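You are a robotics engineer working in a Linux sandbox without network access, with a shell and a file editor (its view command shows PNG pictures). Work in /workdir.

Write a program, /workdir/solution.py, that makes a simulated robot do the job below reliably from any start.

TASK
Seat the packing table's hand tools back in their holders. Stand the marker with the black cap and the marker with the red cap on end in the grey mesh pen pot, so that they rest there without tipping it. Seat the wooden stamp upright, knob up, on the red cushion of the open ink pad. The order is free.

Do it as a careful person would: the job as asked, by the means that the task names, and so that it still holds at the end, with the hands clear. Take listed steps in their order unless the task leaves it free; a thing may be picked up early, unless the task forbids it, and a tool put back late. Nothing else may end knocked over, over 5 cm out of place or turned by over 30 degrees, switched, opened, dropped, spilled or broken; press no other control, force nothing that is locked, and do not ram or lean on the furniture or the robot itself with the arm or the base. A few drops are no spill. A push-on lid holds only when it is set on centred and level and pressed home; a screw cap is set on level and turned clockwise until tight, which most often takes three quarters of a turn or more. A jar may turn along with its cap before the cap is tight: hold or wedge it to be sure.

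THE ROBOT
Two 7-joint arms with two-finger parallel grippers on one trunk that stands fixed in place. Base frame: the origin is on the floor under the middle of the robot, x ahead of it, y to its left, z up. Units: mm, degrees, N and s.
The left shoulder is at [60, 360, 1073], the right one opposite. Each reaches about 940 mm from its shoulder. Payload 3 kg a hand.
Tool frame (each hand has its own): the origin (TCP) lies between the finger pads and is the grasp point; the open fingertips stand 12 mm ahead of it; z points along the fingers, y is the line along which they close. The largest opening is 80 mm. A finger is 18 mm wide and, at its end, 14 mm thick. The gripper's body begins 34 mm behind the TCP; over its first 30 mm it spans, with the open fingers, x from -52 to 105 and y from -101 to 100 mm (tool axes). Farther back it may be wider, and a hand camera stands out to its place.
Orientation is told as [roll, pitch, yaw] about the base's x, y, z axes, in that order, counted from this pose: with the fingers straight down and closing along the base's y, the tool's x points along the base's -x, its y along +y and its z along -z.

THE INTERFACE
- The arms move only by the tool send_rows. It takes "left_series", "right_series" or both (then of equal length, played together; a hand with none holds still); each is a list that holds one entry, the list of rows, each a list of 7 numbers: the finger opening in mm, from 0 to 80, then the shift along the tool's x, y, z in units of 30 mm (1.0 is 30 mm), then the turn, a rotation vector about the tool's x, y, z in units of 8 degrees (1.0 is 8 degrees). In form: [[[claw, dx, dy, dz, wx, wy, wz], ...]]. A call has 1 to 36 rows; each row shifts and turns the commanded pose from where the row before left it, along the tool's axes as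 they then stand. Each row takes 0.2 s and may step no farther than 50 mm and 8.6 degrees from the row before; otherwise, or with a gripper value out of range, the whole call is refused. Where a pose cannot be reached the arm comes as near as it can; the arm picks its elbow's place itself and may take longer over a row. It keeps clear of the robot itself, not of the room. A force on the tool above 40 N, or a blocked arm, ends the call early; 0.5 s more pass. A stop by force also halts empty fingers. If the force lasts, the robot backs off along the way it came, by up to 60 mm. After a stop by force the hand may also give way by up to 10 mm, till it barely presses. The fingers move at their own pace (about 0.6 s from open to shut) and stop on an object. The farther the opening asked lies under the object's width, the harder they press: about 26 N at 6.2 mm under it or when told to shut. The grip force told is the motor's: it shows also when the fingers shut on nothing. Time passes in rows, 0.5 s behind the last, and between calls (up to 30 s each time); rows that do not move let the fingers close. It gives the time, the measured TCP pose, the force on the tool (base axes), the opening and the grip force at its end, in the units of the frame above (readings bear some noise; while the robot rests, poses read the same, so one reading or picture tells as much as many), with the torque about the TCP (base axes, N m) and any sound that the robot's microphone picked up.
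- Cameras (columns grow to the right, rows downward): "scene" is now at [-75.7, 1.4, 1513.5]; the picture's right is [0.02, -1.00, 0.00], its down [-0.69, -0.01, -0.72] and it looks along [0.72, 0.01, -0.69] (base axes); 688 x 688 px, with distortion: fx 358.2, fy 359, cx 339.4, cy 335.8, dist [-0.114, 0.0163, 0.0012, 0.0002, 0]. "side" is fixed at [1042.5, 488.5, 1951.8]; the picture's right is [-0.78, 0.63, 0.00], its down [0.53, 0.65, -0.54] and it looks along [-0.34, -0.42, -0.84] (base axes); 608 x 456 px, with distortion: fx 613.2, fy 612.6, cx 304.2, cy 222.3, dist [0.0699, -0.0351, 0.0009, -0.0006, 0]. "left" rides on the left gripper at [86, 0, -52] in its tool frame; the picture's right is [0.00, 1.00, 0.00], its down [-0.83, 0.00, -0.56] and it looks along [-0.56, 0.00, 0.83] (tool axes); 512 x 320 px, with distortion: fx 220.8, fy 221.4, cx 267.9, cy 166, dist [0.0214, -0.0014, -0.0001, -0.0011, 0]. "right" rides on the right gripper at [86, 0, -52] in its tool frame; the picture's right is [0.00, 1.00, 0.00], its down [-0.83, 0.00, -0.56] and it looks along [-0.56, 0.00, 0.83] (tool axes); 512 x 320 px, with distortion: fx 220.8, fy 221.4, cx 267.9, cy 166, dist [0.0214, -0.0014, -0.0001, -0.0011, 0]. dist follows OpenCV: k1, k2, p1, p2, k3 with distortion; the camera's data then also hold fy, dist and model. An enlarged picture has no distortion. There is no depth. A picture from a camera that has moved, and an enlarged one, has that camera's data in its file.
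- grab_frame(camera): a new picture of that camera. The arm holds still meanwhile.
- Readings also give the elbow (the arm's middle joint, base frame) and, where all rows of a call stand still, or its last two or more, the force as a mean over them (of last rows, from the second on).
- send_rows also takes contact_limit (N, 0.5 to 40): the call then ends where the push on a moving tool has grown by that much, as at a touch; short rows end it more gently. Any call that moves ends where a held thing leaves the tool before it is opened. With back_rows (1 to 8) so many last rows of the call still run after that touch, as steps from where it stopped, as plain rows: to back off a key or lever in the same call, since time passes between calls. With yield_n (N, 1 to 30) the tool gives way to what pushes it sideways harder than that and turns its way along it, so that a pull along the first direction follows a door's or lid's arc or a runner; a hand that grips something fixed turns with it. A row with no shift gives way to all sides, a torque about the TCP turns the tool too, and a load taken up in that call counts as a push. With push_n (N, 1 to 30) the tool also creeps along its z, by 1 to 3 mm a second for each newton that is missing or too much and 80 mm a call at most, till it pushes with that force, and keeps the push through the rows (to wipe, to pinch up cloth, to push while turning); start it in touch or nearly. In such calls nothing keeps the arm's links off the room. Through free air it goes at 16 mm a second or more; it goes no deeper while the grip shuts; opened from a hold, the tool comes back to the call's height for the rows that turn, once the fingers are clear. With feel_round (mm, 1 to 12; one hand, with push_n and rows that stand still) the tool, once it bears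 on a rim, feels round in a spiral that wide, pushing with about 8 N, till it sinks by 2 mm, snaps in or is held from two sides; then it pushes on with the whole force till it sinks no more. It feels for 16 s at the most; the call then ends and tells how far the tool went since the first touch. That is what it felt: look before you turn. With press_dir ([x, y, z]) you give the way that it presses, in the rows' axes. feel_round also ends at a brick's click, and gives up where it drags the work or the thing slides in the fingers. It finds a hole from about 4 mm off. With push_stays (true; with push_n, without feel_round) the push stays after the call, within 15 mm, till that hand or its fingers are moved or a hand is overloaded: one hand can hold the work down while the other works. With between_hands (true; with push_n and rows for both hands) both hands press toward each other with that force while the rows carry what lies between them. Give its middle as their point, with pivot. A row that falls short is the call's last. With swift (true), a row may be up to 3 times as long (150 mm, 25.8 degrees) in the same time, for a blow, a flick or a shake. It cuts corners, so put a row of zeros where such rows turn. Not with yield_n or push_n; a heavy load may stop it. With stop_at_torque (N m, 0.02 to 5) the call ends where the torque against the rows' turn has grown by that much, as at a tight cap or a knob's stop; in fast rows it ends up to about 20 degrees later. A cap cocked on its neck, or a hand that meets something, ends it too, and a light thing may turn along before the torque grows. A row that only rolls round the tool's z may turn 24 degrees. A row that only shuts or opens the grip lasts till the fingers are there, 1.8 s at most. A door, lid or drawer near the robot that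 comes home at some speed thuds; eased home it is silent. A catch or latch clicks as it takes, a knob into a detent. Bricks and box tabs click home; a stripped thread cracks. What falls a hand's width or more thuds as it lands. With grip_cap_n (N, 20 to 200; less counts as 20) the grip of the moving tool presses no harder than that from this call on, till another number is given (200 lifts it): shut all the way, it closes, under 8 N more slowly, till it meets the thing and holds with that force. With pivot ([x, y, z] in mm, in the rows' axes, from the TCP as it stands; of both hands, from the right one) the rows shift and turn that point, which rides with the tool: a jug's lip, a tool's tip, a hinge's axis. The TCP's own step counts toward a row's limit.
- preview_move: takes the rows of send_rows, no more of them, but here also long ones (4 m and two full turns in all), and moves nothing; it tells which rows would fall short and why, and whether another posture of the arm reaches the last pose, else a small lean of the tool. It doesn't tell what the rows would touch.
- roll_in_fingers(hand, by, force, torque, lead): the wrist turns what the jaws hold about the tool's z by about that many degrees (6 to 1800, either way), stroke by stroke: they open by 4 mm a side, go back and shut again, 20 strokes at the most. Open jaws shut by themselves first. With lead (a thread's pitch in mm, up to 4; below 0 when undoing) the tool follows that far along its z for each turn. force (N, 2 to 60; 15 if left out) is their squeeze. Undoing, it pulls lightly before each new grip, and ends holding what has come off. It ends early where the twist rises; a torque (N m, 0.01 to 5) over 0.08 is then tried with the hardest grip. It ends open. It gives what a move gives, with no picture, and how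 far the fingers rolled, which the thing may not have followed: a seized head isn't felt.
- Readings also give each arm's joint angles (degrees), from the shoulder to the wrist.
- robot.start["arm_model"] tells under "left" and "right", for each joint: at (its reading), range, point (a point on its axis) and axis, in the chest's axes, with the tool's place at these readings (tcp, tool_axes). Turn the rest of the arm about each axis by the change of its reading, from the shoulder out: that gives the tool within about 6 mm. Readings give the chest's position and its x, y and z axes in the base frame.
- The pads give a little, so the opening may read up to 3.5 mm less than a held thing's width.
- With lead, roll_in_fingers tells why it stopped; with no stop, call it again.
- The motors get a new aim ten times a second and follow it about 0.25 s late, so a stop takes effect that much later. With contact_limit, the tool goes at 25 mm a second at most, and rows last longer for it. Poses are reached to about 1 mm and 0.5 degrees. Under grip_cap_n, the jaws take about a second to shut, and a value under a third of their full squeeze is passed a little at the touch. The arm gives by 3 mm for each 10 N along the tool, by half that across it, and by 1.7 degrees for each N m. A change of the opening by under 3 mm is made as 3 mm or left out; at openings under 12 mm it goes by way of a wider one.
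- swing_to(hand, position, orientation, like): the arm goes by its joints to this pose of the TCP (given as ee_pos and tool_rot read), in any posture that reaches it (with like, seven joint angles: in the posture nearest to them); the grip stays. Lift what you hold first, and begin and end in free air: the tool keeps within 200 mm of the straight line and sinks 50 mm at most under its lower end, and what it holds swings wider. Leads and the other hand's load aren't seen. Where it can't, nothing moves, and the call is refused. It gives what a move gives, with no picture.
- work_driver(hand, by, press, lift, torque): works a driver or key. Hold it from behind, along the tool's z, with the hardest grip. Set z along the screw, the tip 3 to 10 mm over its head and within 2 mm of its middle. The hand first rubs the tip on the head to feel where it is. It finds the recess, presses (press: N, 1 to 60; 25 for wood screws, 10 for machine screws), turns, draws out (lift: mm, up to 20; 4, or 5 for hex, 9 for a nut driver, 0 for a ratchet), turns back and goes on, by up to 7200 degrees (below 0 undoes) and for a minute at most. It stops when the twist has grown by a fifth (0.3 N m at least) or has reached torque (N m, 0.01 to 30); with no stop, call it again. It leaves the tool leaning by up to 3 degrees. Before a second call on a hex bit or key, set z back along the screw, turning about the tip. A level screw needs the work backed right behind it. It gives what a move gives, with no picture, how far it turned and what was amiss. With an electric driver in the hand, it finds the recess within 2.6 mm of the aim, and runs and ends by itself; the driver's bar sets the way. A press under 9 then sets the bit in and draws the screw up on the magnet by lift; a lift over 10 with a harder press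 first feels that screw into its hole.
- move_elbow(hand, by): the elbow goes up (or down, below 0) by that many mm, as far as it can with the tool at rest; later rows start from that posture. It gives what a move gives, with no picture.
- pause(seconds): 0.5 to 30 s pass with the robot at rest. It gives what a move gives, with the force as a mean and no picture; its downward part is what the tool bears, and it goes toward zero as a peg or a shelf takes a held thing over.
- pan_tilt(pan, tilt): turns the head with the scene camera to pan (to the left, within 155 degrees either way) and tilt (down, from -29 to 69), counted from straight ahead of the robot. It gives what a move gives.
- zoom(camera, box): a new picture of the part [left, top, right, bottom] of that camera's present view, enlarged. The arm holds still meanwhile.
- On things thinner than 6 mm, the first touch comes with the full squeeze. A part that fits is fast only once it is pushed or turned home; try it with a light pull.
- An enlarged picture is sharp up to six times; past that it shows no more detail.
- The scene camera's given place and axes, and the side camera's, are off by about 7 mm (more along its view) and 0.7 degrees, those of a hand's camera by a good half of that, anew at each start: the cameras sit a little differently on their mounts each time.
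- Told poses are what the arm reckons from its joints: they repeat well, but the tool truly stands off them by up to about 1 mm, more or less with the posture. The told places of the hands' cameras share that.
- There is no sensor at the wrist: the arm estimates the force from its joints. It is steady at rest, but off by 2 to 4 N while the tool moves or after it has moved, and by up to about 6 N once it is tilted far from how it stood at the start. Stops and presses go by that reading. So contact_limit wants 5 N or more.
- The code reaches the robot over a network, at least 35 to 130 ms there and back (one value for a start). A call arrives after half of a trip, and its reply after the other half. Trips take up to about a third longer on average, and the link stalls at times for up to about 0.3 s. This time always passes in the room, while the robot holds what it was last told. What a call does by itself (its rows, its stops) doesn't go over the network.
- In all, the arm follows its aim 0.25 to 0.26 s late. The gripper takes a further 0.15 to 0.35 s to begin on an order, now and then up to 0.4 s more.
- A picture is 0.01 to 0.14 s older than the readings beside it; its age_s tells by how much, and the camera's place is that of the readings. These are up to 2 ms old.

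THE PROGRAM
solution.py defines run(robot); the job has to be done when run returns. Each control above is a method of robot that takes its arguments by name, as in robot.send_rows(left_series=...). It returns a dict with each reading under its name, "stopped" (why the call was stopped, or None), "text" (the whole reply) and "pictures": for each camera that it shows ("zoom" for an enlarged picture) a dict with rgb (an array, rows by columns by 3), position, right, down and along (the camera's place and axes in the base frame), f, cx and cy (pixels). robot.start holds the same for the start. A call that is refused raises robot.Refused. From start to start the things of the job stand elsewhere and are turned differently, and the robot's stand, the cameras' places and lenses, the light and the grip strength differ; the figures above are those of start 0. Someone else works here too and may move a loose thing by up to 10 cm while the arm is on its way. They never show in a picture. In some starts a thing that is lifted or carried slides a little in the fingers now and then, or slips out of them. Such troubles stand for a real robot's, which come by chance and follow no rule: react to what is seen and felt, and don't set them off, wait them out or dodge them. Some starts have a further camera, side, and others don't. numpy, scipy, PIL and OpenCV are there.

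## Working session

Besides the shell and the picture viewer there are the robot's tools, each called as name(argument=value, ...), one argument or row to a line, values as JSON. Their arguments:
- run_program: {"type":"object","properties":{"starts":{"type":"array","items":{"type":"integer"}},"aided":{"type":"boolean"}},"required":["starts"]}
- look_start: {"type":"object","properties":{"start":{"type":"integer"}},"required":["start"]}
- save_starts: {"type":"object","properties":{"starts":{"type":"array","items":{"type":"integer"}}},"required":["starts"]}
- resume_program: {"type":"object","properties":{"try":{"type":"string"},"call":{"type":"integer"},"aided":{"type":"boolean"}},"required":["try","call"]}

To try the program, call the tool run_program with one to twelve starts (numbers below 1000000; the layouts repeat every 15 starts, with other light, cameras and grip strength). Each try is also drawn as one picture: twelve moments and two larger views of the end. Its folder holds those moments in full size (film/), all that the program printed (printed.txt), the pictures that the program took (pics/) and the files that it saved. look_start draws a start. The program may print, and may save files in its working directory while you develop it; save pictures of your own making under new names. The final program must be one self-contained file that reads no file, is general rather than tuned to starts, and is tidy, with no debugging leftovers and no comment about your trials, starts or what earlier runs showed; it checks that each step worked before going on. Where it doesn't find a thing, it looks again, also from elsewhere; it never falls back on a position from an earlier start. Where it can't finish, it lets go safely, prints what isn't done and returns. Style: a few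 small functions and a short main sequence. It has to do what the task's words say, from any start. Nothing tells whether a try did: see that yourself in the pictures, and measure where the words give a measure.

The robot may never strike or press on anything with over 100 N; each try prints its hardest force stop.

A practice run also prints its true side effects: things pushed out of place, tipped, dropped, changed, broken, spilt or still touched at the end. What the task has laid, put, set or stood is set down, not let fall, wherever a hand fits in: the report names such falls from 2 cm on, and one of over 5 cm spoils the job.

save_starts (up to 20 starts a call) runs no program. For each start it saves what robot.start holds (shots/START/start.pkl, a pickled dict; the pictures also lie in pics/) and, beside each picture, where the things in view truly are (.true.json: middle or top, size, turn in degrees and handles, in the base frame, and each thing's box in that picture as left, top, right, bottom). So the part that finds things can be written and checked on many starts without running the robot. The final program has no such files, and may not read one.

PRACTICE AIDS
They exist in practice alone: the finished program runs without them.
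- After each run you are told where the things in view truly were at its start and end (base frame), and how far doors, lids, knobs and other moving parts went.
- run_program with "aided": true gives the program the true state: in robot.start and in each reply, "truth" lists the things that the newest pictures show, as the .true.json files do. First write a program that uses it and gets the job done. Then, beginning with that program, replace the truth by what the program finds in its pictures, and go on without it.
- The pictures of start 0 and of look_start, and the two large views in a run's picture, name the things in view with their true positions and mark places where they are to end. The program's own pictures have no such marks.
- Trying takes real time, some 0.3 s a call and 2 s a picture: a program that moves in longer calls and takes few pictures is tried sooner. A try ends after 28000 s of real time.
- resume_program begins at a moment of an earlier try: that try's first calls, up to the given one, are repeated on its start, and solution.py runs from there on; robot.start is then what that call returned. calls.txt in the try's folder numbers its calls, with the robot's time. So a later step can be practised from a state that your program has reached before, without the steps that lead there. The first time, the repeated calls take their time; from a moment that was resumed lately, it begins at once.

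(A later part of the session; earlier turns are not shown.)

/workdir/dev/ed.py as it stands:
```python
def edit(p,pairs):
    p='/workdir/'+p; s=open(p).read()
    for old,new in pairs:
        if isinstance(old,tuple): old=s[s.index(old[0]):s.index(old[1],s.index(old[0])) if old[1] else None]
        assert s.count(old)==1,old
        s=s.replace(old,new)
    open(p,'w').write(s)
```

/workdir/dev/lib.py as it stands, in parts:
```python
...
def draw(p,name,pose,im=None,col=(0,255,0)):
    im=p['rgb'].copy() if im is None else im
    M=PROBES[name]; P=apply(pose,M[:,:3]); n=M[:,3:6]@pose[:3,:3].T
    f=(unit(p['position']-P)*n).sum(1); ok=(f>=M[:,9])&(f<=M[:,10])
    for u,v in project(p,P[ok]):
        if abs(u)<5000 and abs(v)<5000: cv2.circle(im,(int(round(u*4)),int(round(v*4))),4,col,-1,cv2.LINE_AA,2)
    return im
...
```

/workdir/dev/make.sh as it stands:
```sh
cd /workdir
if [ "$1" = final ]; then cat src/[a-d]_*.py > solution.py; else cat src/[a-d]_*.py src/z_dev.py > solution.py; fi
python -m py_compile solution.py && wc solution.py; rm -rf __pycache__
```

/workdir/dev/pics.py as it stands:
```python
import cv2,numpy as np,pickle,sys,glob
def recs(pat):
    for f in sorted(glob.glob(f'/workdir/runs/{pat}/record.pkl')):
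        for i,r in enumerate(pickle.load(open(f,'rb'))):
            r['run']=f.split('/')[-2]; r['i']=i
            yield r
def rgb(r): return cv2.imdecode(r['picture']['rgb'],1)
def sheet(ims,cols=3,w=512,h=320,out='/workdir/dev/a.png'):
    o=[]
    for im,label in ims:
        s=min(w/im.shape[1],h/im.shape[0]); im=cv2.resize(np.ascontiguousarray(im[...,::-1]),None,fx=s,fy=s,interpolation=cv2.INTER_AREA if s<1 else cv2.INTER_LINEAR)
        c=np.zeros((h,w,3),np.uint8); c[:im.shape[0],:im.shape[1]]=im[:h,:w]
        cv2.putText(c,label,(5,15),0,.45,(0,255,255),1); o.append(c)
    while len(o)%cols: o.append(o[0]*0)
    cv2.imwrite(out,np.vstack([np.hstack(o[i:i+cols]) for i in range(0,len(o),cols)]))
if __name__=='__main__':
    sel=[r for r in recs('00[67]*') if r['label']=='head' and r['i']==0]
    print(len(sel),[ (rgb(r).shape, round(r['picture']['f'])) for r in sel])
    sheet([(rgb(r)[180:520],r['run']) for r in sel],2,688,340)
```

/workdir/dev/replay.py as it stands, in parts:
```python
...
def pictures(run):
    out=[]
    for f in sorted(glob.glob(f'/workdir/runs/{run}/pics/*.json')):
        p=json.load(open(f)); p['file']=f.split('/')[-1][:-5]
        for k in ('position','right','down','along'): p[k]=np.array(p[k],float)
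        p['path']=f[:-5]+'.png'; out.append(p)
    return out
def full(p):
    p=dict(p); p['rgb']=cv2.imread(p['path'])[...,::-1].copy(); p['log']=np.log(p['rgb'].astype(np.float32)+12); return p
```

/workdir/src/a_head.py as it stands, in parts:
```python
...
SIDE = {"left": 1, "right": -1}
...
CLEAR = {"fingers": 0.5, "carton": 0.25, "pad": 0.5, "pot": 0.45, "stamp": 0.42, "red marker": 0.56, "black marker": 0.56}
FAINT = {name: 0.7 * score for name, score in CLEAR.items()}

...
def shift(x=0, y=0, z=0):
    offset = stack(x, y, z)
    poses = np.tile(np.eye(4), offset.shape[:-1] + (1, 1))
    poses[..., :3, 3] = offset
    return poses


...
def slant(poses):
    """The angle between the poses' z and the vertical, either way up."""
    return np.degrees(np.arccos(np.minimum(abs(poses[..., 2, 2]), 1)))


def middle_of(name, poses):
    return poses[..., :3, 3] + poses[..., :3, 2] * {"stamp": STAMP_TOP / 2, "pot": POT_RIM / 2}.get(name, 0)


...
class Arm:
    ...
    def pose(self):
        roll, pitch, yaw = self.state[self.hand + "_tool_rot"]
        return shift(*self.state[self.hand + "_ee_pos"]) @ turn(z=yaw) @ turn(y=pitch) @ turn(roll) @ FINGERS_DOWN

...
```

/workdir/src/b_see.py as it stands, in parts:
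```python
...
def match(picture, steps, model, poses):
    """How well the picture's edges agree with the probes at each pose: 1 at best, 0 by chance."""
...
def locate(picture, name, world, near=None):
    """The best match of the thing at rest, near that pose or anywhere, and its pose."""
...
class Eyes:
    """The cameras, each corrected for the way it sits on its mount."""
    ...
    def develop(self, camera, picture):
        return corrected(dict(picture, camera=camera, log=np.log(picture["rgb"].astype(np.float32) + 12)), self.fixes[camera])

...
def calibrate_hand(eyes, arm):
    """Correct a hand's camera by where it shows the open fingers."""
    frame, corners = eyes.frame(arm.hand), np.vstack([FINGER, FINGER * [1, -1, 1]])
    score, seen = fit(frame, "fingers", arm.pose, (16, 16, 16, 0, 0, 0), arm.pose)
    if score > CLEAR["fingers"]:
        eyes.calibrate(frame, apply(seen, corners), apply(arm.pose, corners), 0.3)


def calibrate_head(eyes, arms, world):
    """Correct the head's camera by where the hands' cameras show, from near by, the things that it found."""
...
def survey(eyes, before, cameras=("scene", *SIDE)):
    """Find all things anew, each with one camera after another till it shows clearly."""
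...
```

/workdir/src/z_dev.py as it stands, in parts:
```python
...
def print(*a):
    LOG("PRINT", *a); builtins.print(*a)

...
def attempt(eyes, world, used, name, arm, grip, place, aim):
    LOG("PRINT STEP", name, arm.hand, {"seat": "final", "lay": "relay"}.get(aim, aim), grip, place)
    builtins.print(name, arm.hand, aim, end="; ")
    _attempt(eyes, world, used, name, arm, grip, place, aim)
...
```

```bash
cd /workdir; cat src/c_plan.py
```

```text
# ---------------------------------------------------------------- room and reach

def parts(name):
    """A thing's bulk as a list of (points in its own frame, radius round them)."""
    if name in MARKERS:
        return [(grid([0], [0], np.linspace(z - 20, z + 20, 4)), MARKER_RADIUS + 1) for z in (-40, 0, 40)]
    if name == "stamp":
        return [(grid([-BLOCK[0], 0, BLOCK[0]], [-BLOCK[1], BLOCK[1]], [2, BLOCK_TOP]), 2),
                (grid([0], [0], [BLOCK_TOP + 10, KNOB]), KNOB_RADIUS + 2)]
    if name == "pot":
        return [(grid([0], [0], [POT_RIM - POT_RADIUS - 7]), POT_RADIUS + 7)]
    if name == "pad":
        return [(grid([-PAD[0], PAD[0]], [-PAD[1], 3 * PAD[1]], [10]), 2)]
    return [(grid([0, CARTON[0]], [-CARTON[1] / 2, CARTON[1] / 2], [CARTON[2]]), 5),
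            (grid([0, 400], [0, 1200], [8]), 0), (grid([45, 400], [0, 1200], [70]), 0)]     # the tray and its cups


def body_points(name):
    return np.vstack([(points[:, None] + ring(radius, 0, 4)).reshape(-1, 3) for points, radius in parts(name)])


def hand_points(claw):
    """Points on the hand at this opening, on its camera and wherever its wrist may be."""
    inner, across = claw / 2, np.linspace(-103, 103, 9)
    return np.vstack([grid([-9, 9], [-inner - 14, -inner, inner, inner + 14], [12, -4]),
                      grid([-11, 11], [-inner - 24, inner + 24], [-20]), grid([-20, 0, 20], across, [-34]),
                      grid([-28, 28], across, [-70, -110]), grid([-52], [-17, 17], [-45, -82]),
                      grid([55, 80, 105], [-15, 15], [-43, -75]), grid([-37, 37], [-90, -45, 45], [-115]), ring(140, -172, 28)])


def gaps(points, world):
    """For each part of the things, taken as solid down to the table: how far the points lie beside it and above it."""
    for name, pose in world.items():
        for corners, radius in parts(name):
            corners = apply(pose, corners)
            middle, size, angle = cv2.minAreaRect(corners[:, :2].astype(np.float32))
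            x, y = (np.maximum(abs(points @ axis - axis[:2] @ middle) - side / 2, 0)
                    for axis, side in zip(turn(z=-angle)[:2, :3], size))
            yield name, np.sqrt(x * x + y * y) - radius, points[..., 2] - corners[:, 2].max() - radius


def crowding(poses, points, world):
    """A cost for how near the points come to the things at each pose; infinite at a touch, unless it only nudges a marker."""
    costs = []
    for batch in batches(poses, 200):
        placed, room = apply(batch, points), np.full(len(batch), 60.0)
        for name, beside, above in gaps(placed, world):
            gap = np.maximum(beside, 2 * above).min(-1)
            room = np.minimum(room, np.maximum(gap, 3.1 + gap / 10) if name in MARKERS else gap)
        costs.append(np.where((room > 2) & (placed[..., 2].min(-1) > TABLE - 1), 25 / np.maximum(room, 2), np.inf))
    return np.concatenate(costs)


def strain(hand, tools):
    """A cost for the arm's stretch, the wrist's bend and twist and the tool's tilt; infinite out of reach."""
    coords, along = to_coords(hand, tools), tools[..., :3, 2]
    back = shoulder(hand) - tools[..., :3, 3] + 207 * along
    inward = unit(back - dot(back, along)[..., None] * along)
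    reach = 88 * inward - back                                          # from the shoulder to the wrist
    stretch, ahead = np.linalg.norm(reach, axis=-1), unit(reach)
    fold = np.arccos(np.minimum((stretch ** 2 + 47624) / (785.6 * stretch), 1))[..., None] + 0.21
    forearm = ahead * np.cos(fold) - unit([0, 0, 1] - ahead * ahead[..., 2:]) * np.sin(fold)
    bend = np.degrees(np.arcsin(np.clip(dot(forearm, inward), -1, 1)))
    twist = abs(coords[..., 5] - easy_yaw(hand, tools))
    tilt = np.linalg.norm(coords[..., 3:5], axis=-1)
    excess = np.maximum(stack(stretch - 660, bend - 10, twist - 125), 0) @ [1 / 25, 1 / 4, 1 / 15]
    return np.where((stretch < 708) & (bend < 21) & (twist < 160) & (tilt < 62), excess + (tilt / 45) ** 4 / 2, np.inf)


def effort(hands, claw, tools, others):
    """For each of the hands, the cost of being at these poses."""
    costs = np.array([strain(hand, tools) for hand in hands])
    possible = np.isfinite(costs).any(0)
    costs[:, possible] += crowding(tools[possible], hand_points(claw), others)
    return costs


def clearance(coords, points, others, margin):
    """The lowest heights for a tool at these coordinates that keep these points off the table and the things."""
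    placed = apply(to_pose(coords), points)
    lifts = [np.where(beside < margin, 20 - above, -np.inf) for _, beside, above in gaps(placed, others)]
    return coords[:, 2] + functools.reduce(np.maximum, lifts, TABLE + 25 - placed[..., 2]).max(-1)


def hazard(middles, others):
    """A cost for how likely a thing that drops from these points is to leave the table or to land in a corner."""
    height, to_edge = middles[:, 2] - TABLE, (middles[:, :2] - others["carton"][:2, 3] - CORNER).min(1)
    room, scatter = np.min([beside for _, beside, _ in gaps(middles, others)], 0), 12 + height / 4
    return expit(-to_edge / scatter) + expit((40 - room) / scatter) / 4 + (height / 300) ** 2


def route(hand, name, others, held, start, end):
    """The way from above the start to above the end on which a drop of the held thing would do the least harm."""
    attitudes = between(start, end, np.inf, 13.9)[:, 3:]
    x, y, turned = goal = *np.round((end - start)[:2] / 24).astype(int), len(attitudes) - 1
    cells = grid(range(min(x, 0) - 5, max(x, 0) + 6), range(min(y, 0) - 5, max(y, 0) + 6), range(turned + 1))
    first, last = (abs(cells - cell).sum(1).argmin() for cell in (0, goal))
    nodes = np.column_stack([start[:2] + 24 * cells[:, :2], np.zeros(len(cells)), attitudes[cells[:, 2].astype(int)]])
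    nodes[last] = end
    points = np.vstack([hand_points(OPENING[name]), apply(held, body_points(name))])
    nodes[:, 2] = clearance(nodes, points, others, np.minimum(2 + 8 * abs(cells).max(1, keepdims=True), 16))
    tools = to_pose(nodes)
    costs = hazard(middle_of(name, tools @ held), others) + np.minimum(strain(hand, tools), 999) / 50
    a, b = KDTree(cells).query_pairs(1, np.inf, output_type="ndarray").T
    lengths = np.linalg.norm((nodes[a] - nodes[b]) / [35, 35, 35, 7, 7, 7], axis=1) + 0.1
    graph = csr_matrix((lengths * (costs[a] + costs[b]), (a, b)), (len(cells), len(cells)))
    _, onward = dijkstra(graph, directed=False, indices=last, return_predecessors=True)
    path = [first]
    while path[-1] != last:
        path.append(onward[path[-1]])
    way = nodes[path]
    way[:, 2] = maximum_filter1d(way[:, 2], 3)
    return way


# ---------------------------------------------------------------- planning

def in_holder(name, world):
    if name not in world or HOLDER[name] not in world:
        return False
    pose = np.linalg.inv(world[HOLDER[name]]) @ world[name]
    if name == "stamp":
        corners = apply(pose, grid([-BLOCK[0], BLOCK[0]], [-BLOCK[1], BLOCK[1]], [0]))
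        return slant(pose) < 12 and (abs(corners[:, :2]) < CUSHION).all()
    return slant(pose) < 45 and distance(pose, np.eye(4)) < POT_RADIUS


def grips(name):
    """Tool poses in the thing's own frame, and for each a cost for a poor hold or view of the thing over its holder."""
    if name == "stamp":
        standing, lying = (15, 30), (40, 50, 60, 75, 90, -75, -90, -110)
        side, lean = np.vstack([grid(range(0, 360, 15), standing), grid(range(0, 360, 90), lying)]).T
        return shift(z=NECK) @ turn(z=side) @ turn(y=-lean) @ FINGERS_DOWN @ shift(z=-3), 0 * lean
    flip, spot, lean = np.vstack([grid((0, 180), (49, 56), (45, 50, 55)), grid((0, 180), (-49, -25, 0, 25, 49), (70, 90))]).T
    fingertips = 12 * np.sin(np.radians(lean)) + 9 * np.cos(np.radians(lean))
    poses = turn(flip) @ shift(MARKER_RADIUS - fingertips - 1, 0, spot) @ turn(y=-lean) @ FINGERS_DOWN
    return poses, 1.5 * (spot > 50) + np.where(flip, 0.7, 2.5) * ((lean - 45) / 10) ** 2


def pickups(name, pose):
    """Tool poses by grip and skew, and the cost of each skew: the closing fingers turn a marker into line."""
    skews = np.array([0, 30, -30] if name in MARKERS else [0])
    return spun(pose @ grips(name)[0][:, None], skews), abs(skews) / 6


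def seats(name, others):
    """The poses in which the thing sits in its holder, and the cost of each."""
    if name == "stamp":
        askew, flip = grid((0, -6, 6, -12, 12), (0, 180)).T
        return others["pad"] @ shift(z=CUSHION_TOP) @ turn(z=askew + flip), (askew / 10) ** 2
    slot, lean, spin, flip = grid(range(0, 360, 30), (0, 10, 18), range(0, 360, 15), (0, 180)).T
    poses = (shift(*others["pot"][:3, 3]) @ turn(z=slot) @ shift(16, 0, POT_FLOOR) @ turn(y=-lean)
             @ shift(z=MARKER_HALF) @ turn(z=spin) @ turn(flip))
    mates = {mate: others[mate] for mate in MARKERS if in_holder(mate, others)}
    far_side = 1 - np.cos(np.radians(slot))         # the first marker leaves the near side to the second
    return poses, lean / 6 + (crowding(poses, body_points(name), mates) / 3 if mates else far_side)


def spots(name, others):
    """Free poses on the table in which the thing can wait between two moves, and the cost of each."""
    rests = np.reshape(RESTS[name], (-1, 4, 4))
    if name == "stamp":                             # set on the edge of its face, it rocks upright
        rests = np.array([*rests, shift(z=11) @ turn(y=22)])
    x, y, spin, rest = grid(range(-210, -50, 36), range(-240, 241, 40), range(0, 360, 30), range(len(rests))).T
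    poses = shift(others["carton"][0, 3] + x, y, TABLE) @ turn(z=spin) @ rests[rest.astype(int)]
    costs = crowding(shift(z=2) @ poses, body_points(name), others)
    return poses[costs < 1.2], (costs + abs(x + 140) / 100 + 2 * (rest > 0))[costs < 1.2]


def transfers(name, world, used):
    """Ways to move the thing in one grip, to its holder or to a spot on the way there, best first.

    Each is (hand, tool coordinates at the start and at the end, "seat" or "lay"). Grips that were used before cost more.
    """
    def price(tools):
        repeats = sum((abs(tools - tool) < [0.2, 0.2, 0.2, 15]).all((-2, -1)) for tool in used)
        return effort(SIDE, OPENING[name], tools, others) + np.where(repeats < 2, 2.5 * repeats, np.inf)

    others, (holds, hold_costs) = without(world, name), grips(name)
    (goals, goal_costs), (stops, stop_costs) = seats(name, others), spots(name, others)
    (picks, skew_costs), places = pickups(name, world[name]), np.vstack([goals, stops]) @ holds[:, None]
    taking, placing = price(picks) + skew_costs, price(places)      # by hand, grip and skew or target
    placing[..., :len(goals)] += hold_costs[:, None]
    onward = np.append(goal_costs, np.full(len(stops), np.inf))
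    for _ in range(3):
        regrip = (placing + (placing + onward).min(2, keepdims=True)).min((0, 1))
        onward[len(goals):] = RELAY + stop_costs + regrip[len(goals):]
    starts, ends = (np.array([to_coords(hand, tools) for hand in SIDE]) for tools in (picks, places))
    starts = np.take_along_axis(starts, taking.argmin(2)[..., None, None], 2)
    travel = abs(ends - starts) @ [0.001, 0.001, 0, 0, 0, 0.003]
    for hand, hold, target in ranked(taking.min(2, keepdims=True) + travel + placing + onward):
        yield list(SIDE)[hand], starts[hand, hold, 0], ends[hand, hold, target], "seat" if target < len(goals) else "lay"


def nudges(name, world, used):
    """Ways to push the thing with the shut fingers to where a grip fits, best first, each in the form of a transfer."""
    others, pose = without(world, name), world[name]
    ranges = [(-1, 1), (0, 2 * np.pi), (18, 50), (15, 70), (-35, 35), (-35, 35), (0, 360)]
    spot, bearing, runup, push, *attitude = np.random.default_rng(len(used)).uniform(*np.transpose(ranges), (30000, 7)).T
    along, offset = stack(np.cos(bearing), np.sin(bearing), 0), np.outer(spot, pose[:3, 2]) * (60 if name in MARKERS else 30)
    x, y, _ = (middle_of(name, pose) + offset).T
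    tools = to_pose(stack(x, y, TABLE + 15 + np.hypot(*attitude[:2]) / 7, *attitude))
    starts, ends = (shift(*(mm * along.T)) @ tools for mm in (-runup, push - 20))
    lever = np.cross(offset, along)[:, 2] / 40      # a push beside the middle turns the thing more and shifts it less
    slide = push / (1 + lever ** 2)
    pushed = shift(*(slide * along.T)) @ spun(pose, np.degrees(slide * lever / 40))
    costs = (effort(SIDE, 0, starts, world) + effort(SIDE, 0, ends, others)) / 2 + 50 * hazard(middle_of(name, pushed), others)
    rated = []
    for hand, way in itertools.islice(ranked(costs), 200):
        picks, skew_costs = pickups(name, pushed[way])
        regrip = effort(SIDE, OPENING[name], picks, others) + skew_costs
        rated.append((costs[hand, way] + min(regrip.min(), 20), list(SIDE)[hand], way))
    for _, hand, way in sorted(rated):
        yield hand, to_coords(hand, starts[way]), to_coords(hand, ends[way]), "nudge"


def reachable(arms, ways):
    """The first of these ways that its arm can follow."""
    refused = []
    for hand, start, end, aim in ways:
        both = np.append(start, end)
        if not any((abs(both - other) < 12).all() for other in refused):
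            if arms[hand].reaches([at_height(start, TRAVEL), start, at_height(end, end[2] + 120), end]):
                return arms[hand], start, end, aim
            refused.append(both)
        if len(refused) == 30:
            break
    return None


def next_step(arms, world, used):
    """The next thing to move and how: a marker beside the pad, else the stamp, else the marker nearer to the pot."""
    def urgency(name):
        to_pad, to_pot = (distance(world[name], world.get(holder, np.eye(4))) for holder in ("pad", "pot"))
        return (len(used[name]) // 4, *((170, 0) if name == "stamp" else (min(to_pad, 171), to_pot)))

    todo = [name for name, holder in HOLDER.items() if name in world and holder in world and not in_holder(name, world)]
    for ways, name in itertools.product((transfers, nudges), sorted(todo, key=urgency)):
        if way := reachable(arms, ways(name, world, used[name])):
            return name, *way
    return None
```

```bash
cd /workdir; ls runs | tail -30; cat dev/replay.py dev/lib.py dev/v.py; ls runs/020*39* 2>/dev/null | head; 
```

```text
017_start0
017_start10
017_start6
017_start7
017_start8
017_start9
018_start0
018_start10
018_start11
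018_start6
018_start8
018_start9
019_start12
019_start13
019_start14
019_start17
019_start19
019_start25
020_start34
020_start35
020_start36
020_start37
020_start38
020_start39
020_start40
020_start41
020_start42
020_start43
020_start44
020_start45
from lib import *
import json
def pictures(run):
    out=[]
    for f in sorted(glob.glob(f'/workdir/runs/{run}/pics/*.json')):
        p=json.load(open(f)); p['file']=f.split('/')[-1][:-5]
        for k in ('position','right','down','along'): p[k]=np.array(p[k],float)
        p['path']=f[:-5]+'.png'; out.append(p)
    return out
def full(p):
    p=dict(p); p['rgb']=cv2.imread(p['path'])[...,::-1].copy(); p['log']=np.log(p['rgb'].astype(np.float32)+12); return p
import os
os.environ['OMP_NUM_THREADS']='1'; os.environ['OPENBLAS_NUM_THREADS']='1'
import sys,time; sys.path.insert(0,'/workdir/dev')
from pics import *
exec(open('/workdir/src/a_head.py').read()); exec(open('/workdir/src/b_see.py').read())
np.set_printoptions(suppress=True,linewidth=200,precision=1)
def pic(r):
    p=dict(r['picture']); p['rgb']=rgb(r)
    for k in ('position','right','down','along'): p[k]=np.array(p[k],float)
    p['log']=np.log(p['rgb'].astype(np.float32)+12)
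    return p
def truths(name,truth):
    key={"pot":"pen pot","pad":"ink pad","stamp":"inspection stamp"}.get(name,"marker pen")
    return [t for t in truth if t["name"]==key and ("top" if name in("pad","pot") else "centre") in t]
def tposes(name,truth):
    out=[]
    for t in truths(name,truth):
        if name=='pad': out.append(shift(*t["top"][:2],TABLE)@turn(z=t["yaw"]))
        elif name=='pot': out.append(shift(*t["top"][:2],TABLE))
        elif name=='stamp':
            if t['tilt']>50: out+=[shift(*t['centre'])@turn(z=t['yaw']+a)@turn(90)@shift(z=-38.5) for a in (0,180)]
            else: out.append(shift(*t['centre'])@turn(z=t['yaw'])@shift(z=-38.5))
        else: out+=[shift(*t['centre'])@turn(z=t['yaw'])@turn(y=90-u*t['tilt']) for u in ((1,-1) if t['tilt']>1 else (1,))]
    return out
def draw(p,name,pose,im=None,col=(0,255,0)):
    im=p['rgb'].copy() if im is None else im
    M=PROBES[name]; P=apply(pose,M[:,:3]); n=M[:,3:6]@pose[:3,:3].T
    f=(unit(p['position']-P)*n).sum(1); ok=(f>=M[:,9])&(f<=M[:,10])
    for u,v in project(p,P[ok]):
        if abs(u)<5000 and abs(v)<5000: cv2.circle(im,(int(round(u*4)),int(round(v*4))),4,col,-1,cv2.LINE_AA,2)
    return im
def crop(p,im,point,mm):
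    u,v=project(p,np.array(point)); r=int(mm*p['f']/np.linalg.norm(point-p['position']))
    return cv2.getRectSubPix(im,(2*r,2*r),(float(u),float(v)))
CAL=pickle.load(open('/workdir/dev/cal.pkl','rb'))
def cpic(r):
    p=pic(r)
    if (r['run'],r['camera']) in CAL: p['position']=p['position']-r['tool'][:3,:3]@CAL[r['run'],r['camera']]
    return p
from lib import *
def load(run):
    R=pickle.load(open(f'/workdir/runs/{run}/rec.pkl','rb'))
    return R
def pc(r):
    p=dict(r['picture']); p['rgb']=cv2.imdecode(p['rgb'],1); p['log']=np.log(p['rgb'].astype(np.float32)+12); return p
def show(r,label=''):
    p=pc(r); im=p['rgb'].copy()
    for f in r['fits']:
        draw(p,f['name'],f['pose'],im); label+=f" {f['name'][:5]} {f['score']:.2f}"
    return im,label
if __name__=='__main__':
    ims=[]
    for a in sys.argv[1:]:
        run,ids=a.split(':'); R=load(run)
        for i in eval('['+ids+']'): ims.append(show(R[i],f'{run[4:]} #{i}'))
    sheet(ims,3,600,375)
calls.txt
film
film.png
pics
printed.txt
solution.py
```

```bash
cd /workdir/runs/020_start39; cat printed.txt; wc calls.txt; tail -120 calls.txt | cut -c1-200; ls pics | tail -50; cat pics/$(ls pics | grep zoom | grep json | tail -1)
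```

```text
Looking again: the stamp slipped out
Looking again: the black marker is not where it was
Looking again: the black marker slipped out
Looking again: the black marker slipped out
Looking again: the red marker slipped out
Done: both markers stand in the pot and the stamp sits on the pad.
 288 1152 5664 calls.txt
169 259.1 s send_rows
170 259.9 s send_rows
171 260.8 s send_rows
172 262.4 s send_rows
173 265.8 s swing_to
174 266.1 s grab_frame
175 266.2 s zoom
176 266.3 s zoom
177 267.0 s zoom
178 267.9 s zoom
179 268.9 s zoom
180 269.9 s zoom
181 271.0 s zoom
182 273.2 s zoom
183 274.2 s grab_frame
184 274.3 s zoom
185 274.4 s zoom
186 276.4 s zoom
187 277.2 s grab_frame
188 277.3 s zoom
189 277.4 s zoom
190 279.2 s zoom
191 280.9 s preview_move
192 286.3 s send_rows
193 286.4 s grab_frame
194 288.2 s send_rows
195 290.9 s send_rows
196 291.0 s grab_frame
197 292.5 s send_rows
198 294.7 s send_rows
199 295.9 s send_rows
200 297.9 s send_rows
201 298.6 s send_rows
202 300.5 s send_rows
203 301.9 s send_rows
204 304.3 s swing_to
205 304.4 s grab_frame
206 304.5 s zoom
207 304.6 s zoom
208 305.4 s zoom
209 306.2 s zoom
210 307.2 s zoom
211 308.2 s zoom
212 309.1 s zoom
213 311.4 s zoom
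214 312.3 s grab_frame
215 312.4 s zoom
216 312.6 s zoom
217 314.6 s zoom
218 315.5 s grab_frame
219 315.6 s zoom
220 315.7 s zoom
221 318.0 s zoom
222 319.5 s send_rows
223 320.3 s send_rows
224 321.8 s swing_to
225 322.6 s send_rows
226 323.4 s send_rows
227 325.0 s swing_to
228 325.1 s grab_frame
229 325.2 s zoom
230 325.3 s zoom
231 326.0 s zoom
232 326.8 s zoom
233 328.0 s zoom
234 329.2 s zoom
235 330.1 s zoom
236 332.4 s zoom
237 333.3 s grab_frame
238 333.5 s zoom
239 333.6 s zoom
240 335.6 s zoom
241 336.4 s grab_frame
242 336.5 s zoom
243 336.6 s zoom
244 338.8 s zoom
245 340.2 s send_rows
246 341.0 s send_rows
247 342.6 s swing_to
248 343.4 s send_rows
249 344.2 s send_rows
250 346.4 s swing_to
251 347.3 s preview_move
252 353.3 s send_rows
253 353.4 s grab_frame
254 355.0 s send_rows
255 358.1 s send_rows
256 358.2 s grab_frame
257 359.6 s send_rows
258 361.8 s send_rows
259 362.9 s send_rows
260 368.0 s send_rows
261 368.1 s grab_frame
262 369.6 s send_rows
263 369.7 s grab_frame
264 369.8 s zoom
265 371.6 s send_rows
266 376.3 s send_rows
267 377.9 s send_rows
268 378.9 s send_rows
269 380.5 s send_rows
270 382.2 s send_rows
271 385.6 s swing_to
272 385.6 s grab_frame
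273 385.8 s zoom
274 385.9 s zoom
275 386.6 s zoom
276 387.5 s zoom
277 388.7 s zoom
278 390.0 s zoom
279 392.2 s zoom
280 394.4 s zoom
281 395.4 s grab_frame
282 395.5 s zoom
283 396.9 s zoom
284 399.0 s zoom
285 399.9 s grab_frame
286 400.0 s zoom
287 401.2 s zoom
288 403.4 s zoom
274_zoom.json
274_zoom.png
275_zoom.json
275_zoom.png
276_zoom.json
276_zoom.png
286_right.json
286_right.png
289_right.json
289_right.png
295_right.json
295_right.png
297_scene.json
297_scene.png
298_zoom.json
298_zoom.png
306_scene.json
306_scene.png
307_zoom.json
307_zoom.png
308_zoom.json
308_zoom.png
309_zoom.json
309_zoom.png
310_zoom.json
310_zoom.png
311_zoom.json
311_zoom.png
312_zoom.json
312_zoom.png
313_zoom.json
313_zoom.png
314_zoom.json
314_zoom.png
315_left.json
315_left.png
316_zoom.json
316_zoom.png
317_zoom.json
317_zoom.png
318_zoom.json
318_zoom.png
319_right.json
319_right.png
320_zoom.json
320_zoom.png
321_zoom.json
321_zoom.png
322_zoom.json
322_zoom.png
{"position": [357.9, -530.7, 1163.1], "right": [-0.6449, 0.7643, 0.0016], "down": [0.53, 0.4458, 0.7214], "along": [0.5505, 0.4661, -0.6926], "f": 1307.5, "cx": -191.9, "cy": -335.1, "age_s": 0.095}
```

```bash
cd /workdir/dev; cat pics.py | head -40; cat > t11.py <<'E'
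from replay import *
exec(open('/workdir/src/c_plan.py').read())
P={p['file']:p for p in pictures('020_start39')}
g=lambda n:full([v for k,v in P.items() if k.startswith(str(n))][0])
ov=g(307); world={}
for name,n in (('carton',308),('pad',309),('pot',310),('stamp',311),('red marker',312)):
    near=locate(ov,name,world)[1]
    s,world[name]=locate(g(n),name,world,near); print(name,round(s,2),middle_of(name,world[name]))
ims=[]
for o,z in ((307,313),(307,314),(316,317),(316,318),(320,321),(320,322)):
    s0,near=locate(g(o),'black marker',world)
    p=g(z); s,pose=locate(p,'black marker',world,near); print(o,z,round(s0,2),near[:3,3],round(s,2),pose[:3,3],slant(pose))
    s2,pose2=locate(p,'black marker',world,world['pot']); print('   near pot',round(s2,2),pose2[:3,3],slant(pose2))
    ims.append((draw(p,'black marker',pose2,draw(p,'black marker',pose),(255,0,255)),f'{z} {s:.2f} {s2:.2f}'))
sheet(ims,3,500,500)
E
python t11.py
```

```text
import cv2,numpy as np,pickle,sys,glob
def recs(pat):
    for f in sorted(glob.glob(f'/workdir/runs/{pat}/record.pkl')):
        for i,r in enumerate(pickle.load(open(f,'rb'))):
            r['run']=f.split('/')[-2]; r['i']=i
            yield r
def rgb(r): return cv2.imdecode(r['picture']['rgb'],1)
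def sheet(ims,cols=3,w=512,h=320,out='/workdir/dev/a.png'):
    o=[]
    for im,label in ims:
        s=min(w/im.shape[1],h/im.shape[0]); im=cv2.resize(np.ascontiguousarray(im[...,::-1]),None,fx=s,fy=s,interpolation=cv2.INTER_AREA if s<1 else cv2.INTER_LINEAR)
        c=np.zeros((h,w,3),np.uint8); c[:im.shape[0],:im.shape[1]]=im[:h,:w]
        cv2.putText(c,label,(5,15),0,.45,(0,255,255),1); o.append(c)
    while len(o)%cols: o.append(o[0]*0)
    cv2.imwrite(out,np.vstack([np.hstack(o[i:i+cols]) for i in range(0,len(o),cols)]))
if __name__=='__main__':
    sel=[r for r in recs('00[67]*') if r['label']=='head' and r['i']==0]
    print(len(sel),[ (rgb(r).shape, round(r['picture']['f'])) for r in sel])
    sheet([(rgb(r)[180:520],r['run']) for r in sel],2,688,340)
carton 0.49 [ 892.4 -349.9  760. ]
pad 0.64 [697.3 231.4 760. ]
pot 0.51 [640.6  33.8 809. ]
stamp 0.54 [697.2 235.5 811.8]
red marker 0.7 [659.5  34.7 831.5]
307 313 0.37 [619.4  33.8 831.2] 0.25 [619.4  33.  831.2] 5.534679270114727
   near pot 0.28 [616.8  32.1 831.2] 5.019612566490165
307 314 0.37 [619.4  33.8 831.2] 0.24 [619.2  33.6 831.2] 5.534679270114727
   near pot 0.27 [614.6  31.7 831.5] 1.3619747657718964
316 317 0.38 [881.7 368.5 769. ] 0.0 [866.7 353.5 769. ] 89.99999999999999
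   near pot 0.01 [669.5 -60.  769. ] 89.99999999999999
316 318 0.38 [881.7 368.5 769. ] 0.0 [866.7 353.5 769. ] 89.99999999999999
   near pot 0.01 [654.2 -66.5 769. ] 89.99999999999999
320 321 0.49 [858.3 314.4 769. ] 0.31 [932.9 420.5 769. ] 89.99999999999999
   near pot 0.18 [710.7 160.4 769. ] 89.99999999999999
320 322 0.49 [858.3 314.4 769. ] 0.3 [934.9 422.  769. ] 89.99999999999999
   near pot 0.15 [636.8  67.6 831.4] 3.2780311610220494
```

View /workdir/dev/a.png

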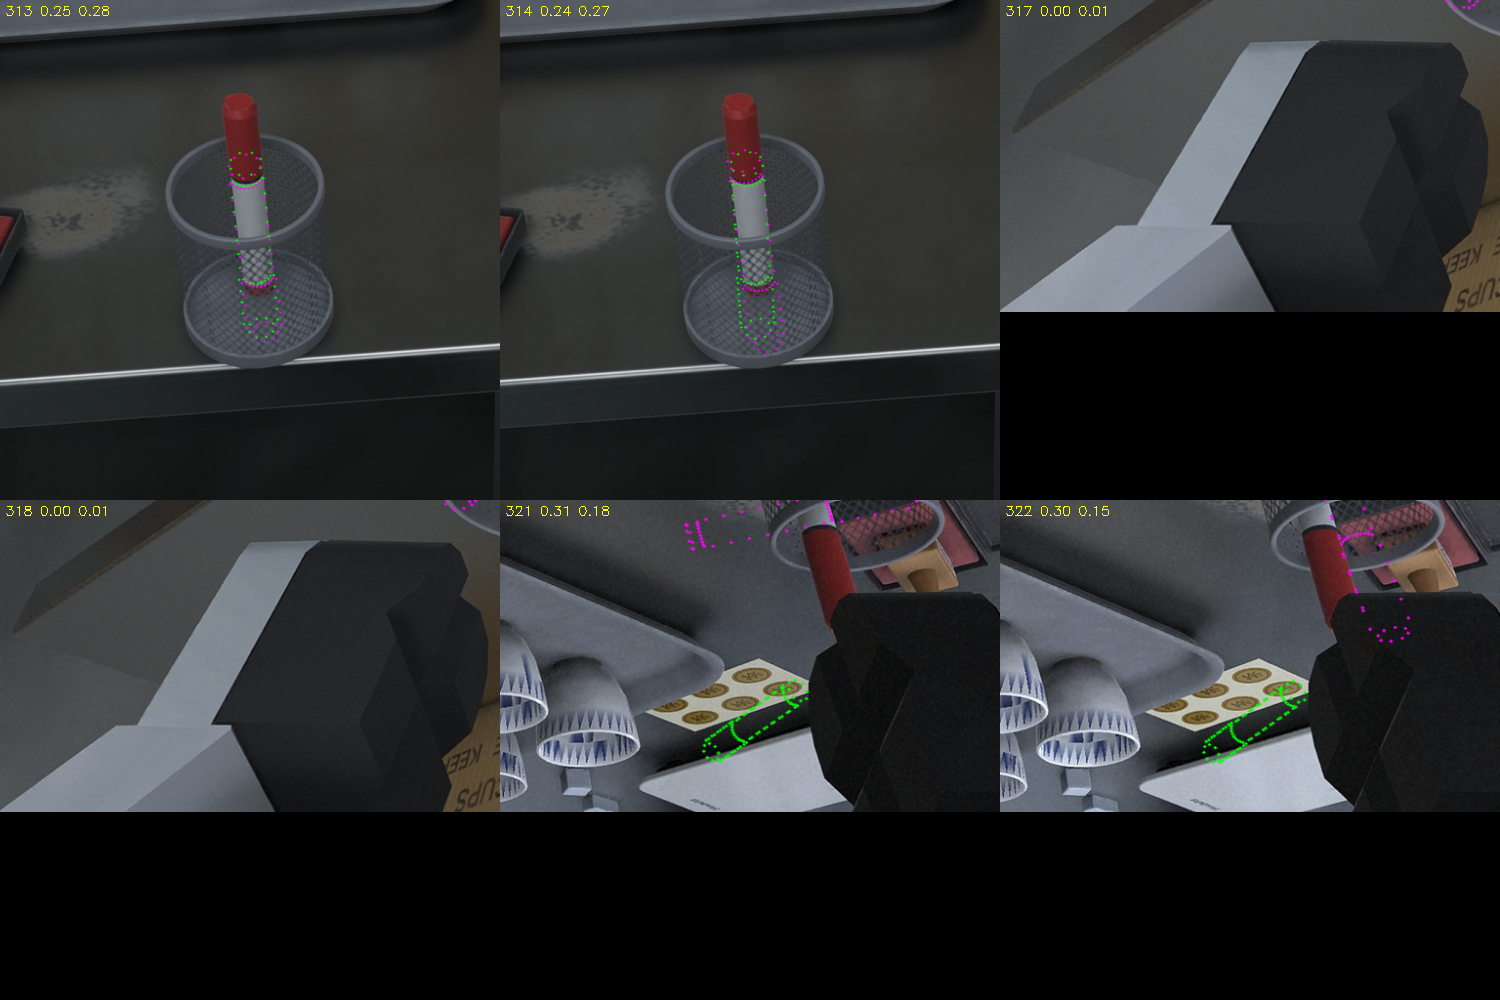

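```bash
cd /workdir/runs/020_start39; head -60 calls.txt | tr '\n' ';'; ls pics | grep json | head -50 | tr '\n' ' '; cat pics/$(ls pics | grep left.json | head -2 | tail -1)
```

```text
1 1.2 s pan_tilt;2 2.0 s send_rows;3 2.8 s send_rows;4 5.4 s swing_to;5 5.5 s grab_frame;6 6.9 s send_rows;7 7.7 s send_rows;8 10.1 s swing_to;9 10.2 s grab_frame;10 10.7 s grab_frame;11 10.9 s zoom;12 11.7 s zoom;13 13.4 s zoom;14 15.7 s zoom;15 18.6 s zoom;16 21.3 s zoom;17 23.6 s zoom;18 27.4 s send_rows;19 27.5 s grab_frame;20 30.6 s send_rows;21 30.6 s grab_frame;22 33.0 s send_rows;23 33.8 s send_rows;24 36.9 s swing_to;25 39.1 s send_rows;26 39.2 s grab_frame;27 41.9 s send_rows;28 42.0 s grab_frame;29 44.3 s send_rows;30 44.4 s grab_frame;31 45.7 s send_rows;32 46.5 s send_rows;33 49.4 s swing_to;34 49.5 s grab_frame;35 49.6 s grab_frame;36 49.7 s zoom;37 49.8 s zoom;38 50.6 s zoom;39 51.5 s zoom;40 52.6 s zoom;41 54.0 s zoom;42 55.0 s zoom;43 58.5 s preview_move;44 61.9 s send_rows;45 62.0 s grab_frame;46 64.1 s send_rows;47 67.8 s send_rows;48 67.9 s grab_frame;49 69.8 s send_rows;50 71.9 s send_rows;51 73.3 s send_rows;52 79.3 s send_rows;53 80.1 s send_rows;54 81.7 s send_rows;55 83.3 s send_rows;56 86.5 s swing_to;57 86.6 s grab_frame;58 86.7 s zoom;59 87.0 s zoom;60 87.8 s zoom;000_left.json 000_right.json 000_scene.json 000_side.json 006_left.json 010_right.json 011_scene.json 012_zoom.json 013_zoom.json 014_zoom.json 015_zoom.json 016_zoom.json 018_zoom.json 019_zoom.json 022_left.json 024_left.json 031_right.json 033_right.json 036_right.json 041_scene.json 042_scene.json 043_zoom.json 044_zoom.json 045_zoom.json 046_zoom.json 047_zoom.json 048_zoom.json 049_zoom.json 054_right.json 058_right.json 070_scene.json 071_zoom.json 072_zoom.json 073_zoom.json 074_zoom.json 075_zoom.json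 076_zoom.json 078_zoom.json 079_zoom.json 083_left.json 087_left.json 094_left.json 096_scene.json 097_zoom.json 106_scene.json 107_zoom.json 108_zoom.json 109_zoom.json 110_zoom.json 111_zoom.json {"position": [356.0, 531.6, 1161.5], "right": [0.6406, 0.7678, 0.0009], "down": [0.531, -0.4441, 0.7217], "along": [0.5545, -0.4618, -0.6922], "f": 220.8, "cx": 267.9, "cy": 166.0, "fy": 221.4, "dist": [0.0214, -0.0014, -0.0001, -0.0011, 0], "model": "radial", "age_s": 0.086}
```

```bash
cd /workdir/dev; cat > mock.py <<'E'
from replay import *
exec(open('/workdir/src/c_plan.py').read())
class Mock:
    def __init__(s,run): s.P=[p for p in pictures(run) if not p['file'].startswith('000')]; s.i=0
    def seek(s,n): s.i=[i for i,p in enumerate(s.P) if int(p['file'][:3])>=n][0]
    def nxt(s,kind):
        p=s.P[s.i]; s.i+=1; assert p['file'].endswith(kind),(p['file'],kind)
        p=full(p); del p['log']; return {'pictures':{kind:p}}
    def grab_frame(s,camera): return s.nxt(camera)
    def zoom(s,camera,box): return s.nxt('zoom')
CAM=np.eye(4); CAM[:3,0]=[0,1,0]; a=np.radians(34); CAM[:3,1]=[-np.cos(a),0,-np.sin(a)]; CAM[:3,2]=[-np.sin(a),0,np.cos(a)]; CAM[:3,3]=[86,0,-52]
class MArm:
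    def __init__(s,m,hand): s.m,s.hand=m,hand; s.pose=None
    def setpose(s):
        p=s.m.P[s.m.i]; C=np.eye(4); C[:3,:3]=np.array([p['right'],p['down'],p['along']]).T; C[:3,3]=p['position']; s.pose=C@np.linalg.inv(CAM)
    def send(s,*a): pass
    def rows(s,*a): pass
    def park(s,*a): pass
def begin(run):
    m=Mock(run); eyes=Eyes(m); arms={h:MArm(m,h) for h in SIDE}
    for a in arms.values(): a.setpose(); calibrate_hand(eyes,a)
    w=survey(eyes,{},['scene']); calibrate_head(eyes,arms,w); w=survey(eyes,w)
    return m,eyes,w
if __name__=='__main__':
    m,eyes,w=begin('020_start39'); print(eyes.fixes)
    _fit=fit
    def fit(p,name,*a,**k):
        s,pose=_fit(p,name,*a,**k); print('  ',p['file'],name,round(s,2),middle_of(name,pose),round(slant(pose)),pose[2,2].round(1)); return s,pose
    w['red marker']=w['pot']@shift(16,0,72); del w['black marker']; w['stamp']=w['pad']@shift(z=14)
    m.seek(306); w=survey(eyes,w); print({k:v[:3,3] for k,v in w.items()})
E
python mock.py
```

```text
{'scene': array([-1.4,  1.6,  3.9, -0.6, -0.4,  0.6]), 'left': array([ 0.5,  3.1, -4.2, -0. ,  0. , -0. ]), 'right': array([-0.4, -0.2,  0.7,  0. , -0. ,  0. ])}
{'carton': array([ 867.4, -330.5,  760. ]), 'pad': array([686.9, 239.6, 760. ]), 'pot': array([629.,  45., 760.]), 'stamp': array([685.2, 242.4, 774. ]), 'red marker': array([645.4,  43.7, 832. ])}
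```

```bash
cd /workdir/dev; cat > t11.py <<'E'
from mock import *
import lib
m,eyes,w=begin('020_start39')
m.seek(306); w['red marker']=w['pot']@shift(16,0,72); del w['black marker']; w['stamp']=w['pad']@shift(z=14)
w=survey(eyes,w)
P={int(p['file'][:3]):p for p in m.P}
def g(n,cam):
    p=full(P[n]); del p['log']; return eyes.develop(cam,p)
rng=np.random.default_rng(1)
best=[]
for cam,o,z in (('scene',307,313),('scene',307,314),('left',316,317),('left',316,318),('right',320,321),('right',320,322)):
    out=[]
    for k in range(8):
        w2={n:shift(*rng.normal(0,.7,2))@p for n,p in w.items()}
        s0,near=locate(g(o,cam),'black marker',w2); p=g(z,cam)
        s,pose=locate(p,'black marker',w2,near); out.append(f"{s:.2f}{'P' if slant(pose)<45 else ''}"); best.append((s,z,pose,p))
    print(z,out)
best.sort(key=lambda b:-b[0])
sheet([(draw(p,'black marker',pose),f'{z} {s:.2f}') for s,z,pose,p in best[:6]],3,500,500)
E
python t11.py
```

```text
313 ['0.38P', '0.38P', '0.41P', '0.41P', '0.41P', '0.31P', '0.43P', '0.38P']
314 ['0.38P', '0.38P', '0.38P', '0.38P', '0.42P', '0.42P', '0.30P', '0.42P']
317 ['0.20', '0.24', '0.24', '0.21', '0.29', '0.23', '0.22', '0.24']
318 ['0.22', '0.28', '0.21', '0.21', '0.22', '0.22', '0.28', '0.24']
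321 ['0.31', '0.32', '0.31', '0.31', '0.32', '0.32', '0.31', '0.32']
322 ['0.29', '0.31', '0.29', '0.29', '0.29', '0.30', '0.30', '0.30']
```

```bash
cd /workdir/dev; cat > t11.py <<'E'
import re,glob,numpy as np
res=[]
for f in sorted(glob.glob('/workdir/runs/01[3-9]*/log.txt')):
    cur={}
    for l in open(f):
        m=re.match(r'\s+fit #(\d+) (\w+) f=(\d+) (red marker|black marker|stamp) ([-\d.]+) \[(.*?)\] slant (\d+)',l)
        if m and int(m[3])>=(700 if m[2]=='scene' else 450):
            cur.setdefault(m[4],[]).append((float(m[5]),int(m[1]),m[2],int(m[7]),np.array(m[6].split(),float)))
        if l.startswith('SURVEY'):
            w=eval(l[7:l.index('real')])
            for n,v in cur.items():
                if n in w:
                    b=[x for x in v if np.abs(x[4]-w[n][0]).max()<2]
                    if b:
                        b=max(b,key=lambda x:x[0]); res.append((n,b[4][2]>805,b[0],f.split('/')[-2],b[1],b[2]))
            cur={}
for n in ('red marker','black marker','stamp'):
    for inh in (True,False):
        r=sorted(x[2:] for x in res if x[0]==n and x[1]==inh)
        print(n,inh,len(r),np.percentile([x[0] for x in r],[0,1,5,50]),r[:8])
E
python t11.py
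```

```text
red marker True 158 [0.54   0.5657 0.57   0.64  ] [(0.54, '013_start22', 103, 'left'), (0.56, '013_start28', 183, 'right'), (0.57, '016_start4', 84, 'scene'), (0.57, '016_start5', 79, 'scene'), (0.57, '017_start6', 84, 'scene'), (0.57, '017_start6', 100, 'scene'), (0.57, '017_start6', 116, 'scene'), (0.57, '017_start6', 124, 'scene')]
red marker False 300 [0.55 0.6  0.7  0.78] [(0.55, '018_start11', 9, 'scene'), (0.6, '013_start26', 8, 'scene'), (0.6, '014_start26', 8, 'scene'), (0.6, '015_start26', 8, 'scene'), (0.62, '013_start29', 8, 'scene'), (0.64, '018_start0', 72, 'scene'), (0.65, '017_start8', 8, 'scene'), (0.65, '018_start8', 8, 'scene')]
black marker True 208 [0.55   0.5514 0.5735 0.66  ] [(0.55, '013_start33', 42, 'right'), (0.55, '013_start33', 101, 'right'), (0.55, '013_start33', 124, 'right'), (0.57, '013_start25', 36, 'scene'), (0.57, '013_start33', 61, 'right'), (0.57, '013_start33', 145, 'left'), (0.57, '017_start0', 45, 'scene'), (0.57, '017_start0', 55, 'scene')]
black marker False 252 [0.57   0.6251 0.64   0.7   ] [(0.57, '013_start29', 10, 'scene'), (0.59, '019_start17', 9, 'scene'), (0.62, '013_start30', 9, 'scene'), (0.63, '013_start26', 9, 'scene'), (0.63, '017_start0', 9, 'scene'), (0.63, '017_start8', 9, 'scene'), (0.63, '018_start0', 9, 'scene'), (0.63, '018_start0', 24, 'scene')]
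stamp True 128 [0.48 0.48 0.49 0.58] [(0.48, '014_start28', 58, 'scene'), (0.48, '017_start7', 63, 'scene'), (0.48, '017_start7', 73, 'scene'), (0.48, '017_start7', 83, 'scene'), (0.48, '017_start7', 93, 'scene'), (0.49, '017_start7', 53, 'scene'), (0.49, '017_start7', 106, 'scene'), (0.49, '017_start7', 116, 'scene')]
stamp False 323 [0.3    0.3122 0.32   0.51  ] [(0.3, '017_start9', 87, 'left'), (0.3, '017_start9', 126, 'left'), (0.31, '013_start23', 248, 'left'), (0.31, '017_start0', 99, 'right'), (0.32, '013_start23', 36, 'left'), (0.32, '013_start23', 57, 'left'), (0.32, '013_start23', 76, 'left'), (0.32, '013_start23', 95, 'left')]
```

```bash
cd /workdir/dev; python - <<'E'
from ed import edit
edit('/workdir/src/a_head.py',[('FAINT = {name: 0.7 * score for name, score in CLEAR.items()}','FAINT = {"carton": 0.175, "pad": 0.35, "pot": 0.315, "stamp": 0.295, "red marker": 0.49, "black marker": 0.49}')])
import re,glob,numpy as np
res=[]
for f in sorted(glob.glob('/workdir/runs/01[3-9]*/log.txt')):
    seen=False
    for l in open(f):
        seen|=l.startswith('PRINT STEP')
        m=re.match(r'\s+fit #(\d+) (left|right) f=221 (red marker|black marker|stamp) ([-\d.]+) ',l)
        if m and seen: res.append((float(m[4]),m[3],f.split('/')[-2],int(m[1])))
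for n in ('red marker','black marker','stamp'):
    r=sorted(x for x in res if x[1]==n); print(n,len(r),r[:12])
E
```

```text
Traceback (most recent call last):
  File "<stdin>", line 2, in <module>
  File "/workdir/dev/ed.py", line 2, in edit
    p='/workdir/'+p; s=open(p).read()
                       ~~~~^^^
FileNotFoundError: [Errno 2] No such file or directory: '/workdir//workdir/src/a_head.py'
```

```bash
cd /workdir/dev; python - <<'E'
from ed import edit
edit('src/a_head.py',[('FAINT = {name: 0.7 * score for name, score in CLEAR.items()}','FAINT = {"carton": 0.175, "pad": 0.35, "pot": 0.315, "stamp": 0.295, "red marker": 0.49, "black marker": 0.49}')])
import re,glob,numpy as np
res=[]
for f in sorted(glob.glob('/workdir/runs/01[3-9]*/log.txt')):
    seen=False
    for l in open(f):
        seen|=l.startswith('PRINT STEP')
        m=re.match(r'\s+fit #(\d+) (left|right) f=221 (red marker|black marker|stamp) ([-\d.]+) ',l)
        if m and seen: res.append((float(m[4]),m[3],f.split('/')[-2],int(m[1])))
for n in ('red marker','black marker','stamp'):
    r=sorted(x for x in res if x[1]==n); print(n,len(r),r[:12])
E
```

```text
red marker 176 [(0.46, 'red marker', '016_start3', 70), (0.56, 'red marker', '015_start22', 50), (0.57, 'red marker', '017_start10', 46), (0.58, 'red marker', '018_start10', 107), (0.59, 'red marker', '013_start26', 69), (0.6, 'red marker', '015_start26', 73), (0.6, 'red marker', '018_start11', 77), (0.64, 'red marker', '013_start27', 118), (0.64, 'red marker', '015_start20', 51), (0.65, 'red marker', '013_start27', 108), (0.65, 'red marker', '017_start7', 119), (0.66, 'red marker', '013_start27', 128)]
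black marker 170 [(0.29, 'black marker', '015_start28', 49), (0.38, 'black marker', '017_start6', 46), (0.39, 'black marker', '018_start10', 35), (0.4, 'black marker', '018_start10', 25), (0.46, 'black marker', '013_start32', 38), (0.47, 'black marker', '013_start23', 66), (0.48, 'black marker', '015_start23', 62), (0.5, 'black marker', '017_start8', 46), (0.51, 'black marker', '018_start8', 46), (0.56, 'black marker', '017_start9', 59), (0.57, 'black marker', '018_start9', 69), (0.6, 'black marker', '013_start24', 38)]
stamp 282 [(0.22, 'stamp', '018_start10', 76), (0.24, 'stamp', '015_start33', 65), (0.25, 'stamp', '015_start33', 45), (0.25, 'stamp', '019_start17', 33), (0.26, 'stamp', '018_start10', 76), (0.27, 'stamp', '018_start10', 85), (0.27, 'stamp', '018_start10', 198), (0.28, 'stamp', '014_start33', 25), (0.28, 'stamp', '018_start10', 85), (0.28, 'stamp', '018_start10', 184), (0.28, 'stamp', '018_start10', 198), (0.28, 'stamp', '018_start11', 104)]
```

```bash
cd /workdir; sh dev/make.sh final; diff solution.py dev/old/final_020.py; python -c "import ast;ast.parse(open('solution.py').read())"
```

```text
  926  5965 46229 solution.py
42c42
< FAINT = {"carton": 0.175, "pad": 0.35, "pot": 0.315, "stamp": 0.295, "red marker": 0.49, "black marker": 0.49}
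---
> FAINT = {name: 0.7 * score for name, score in CLEAR.items()}
```

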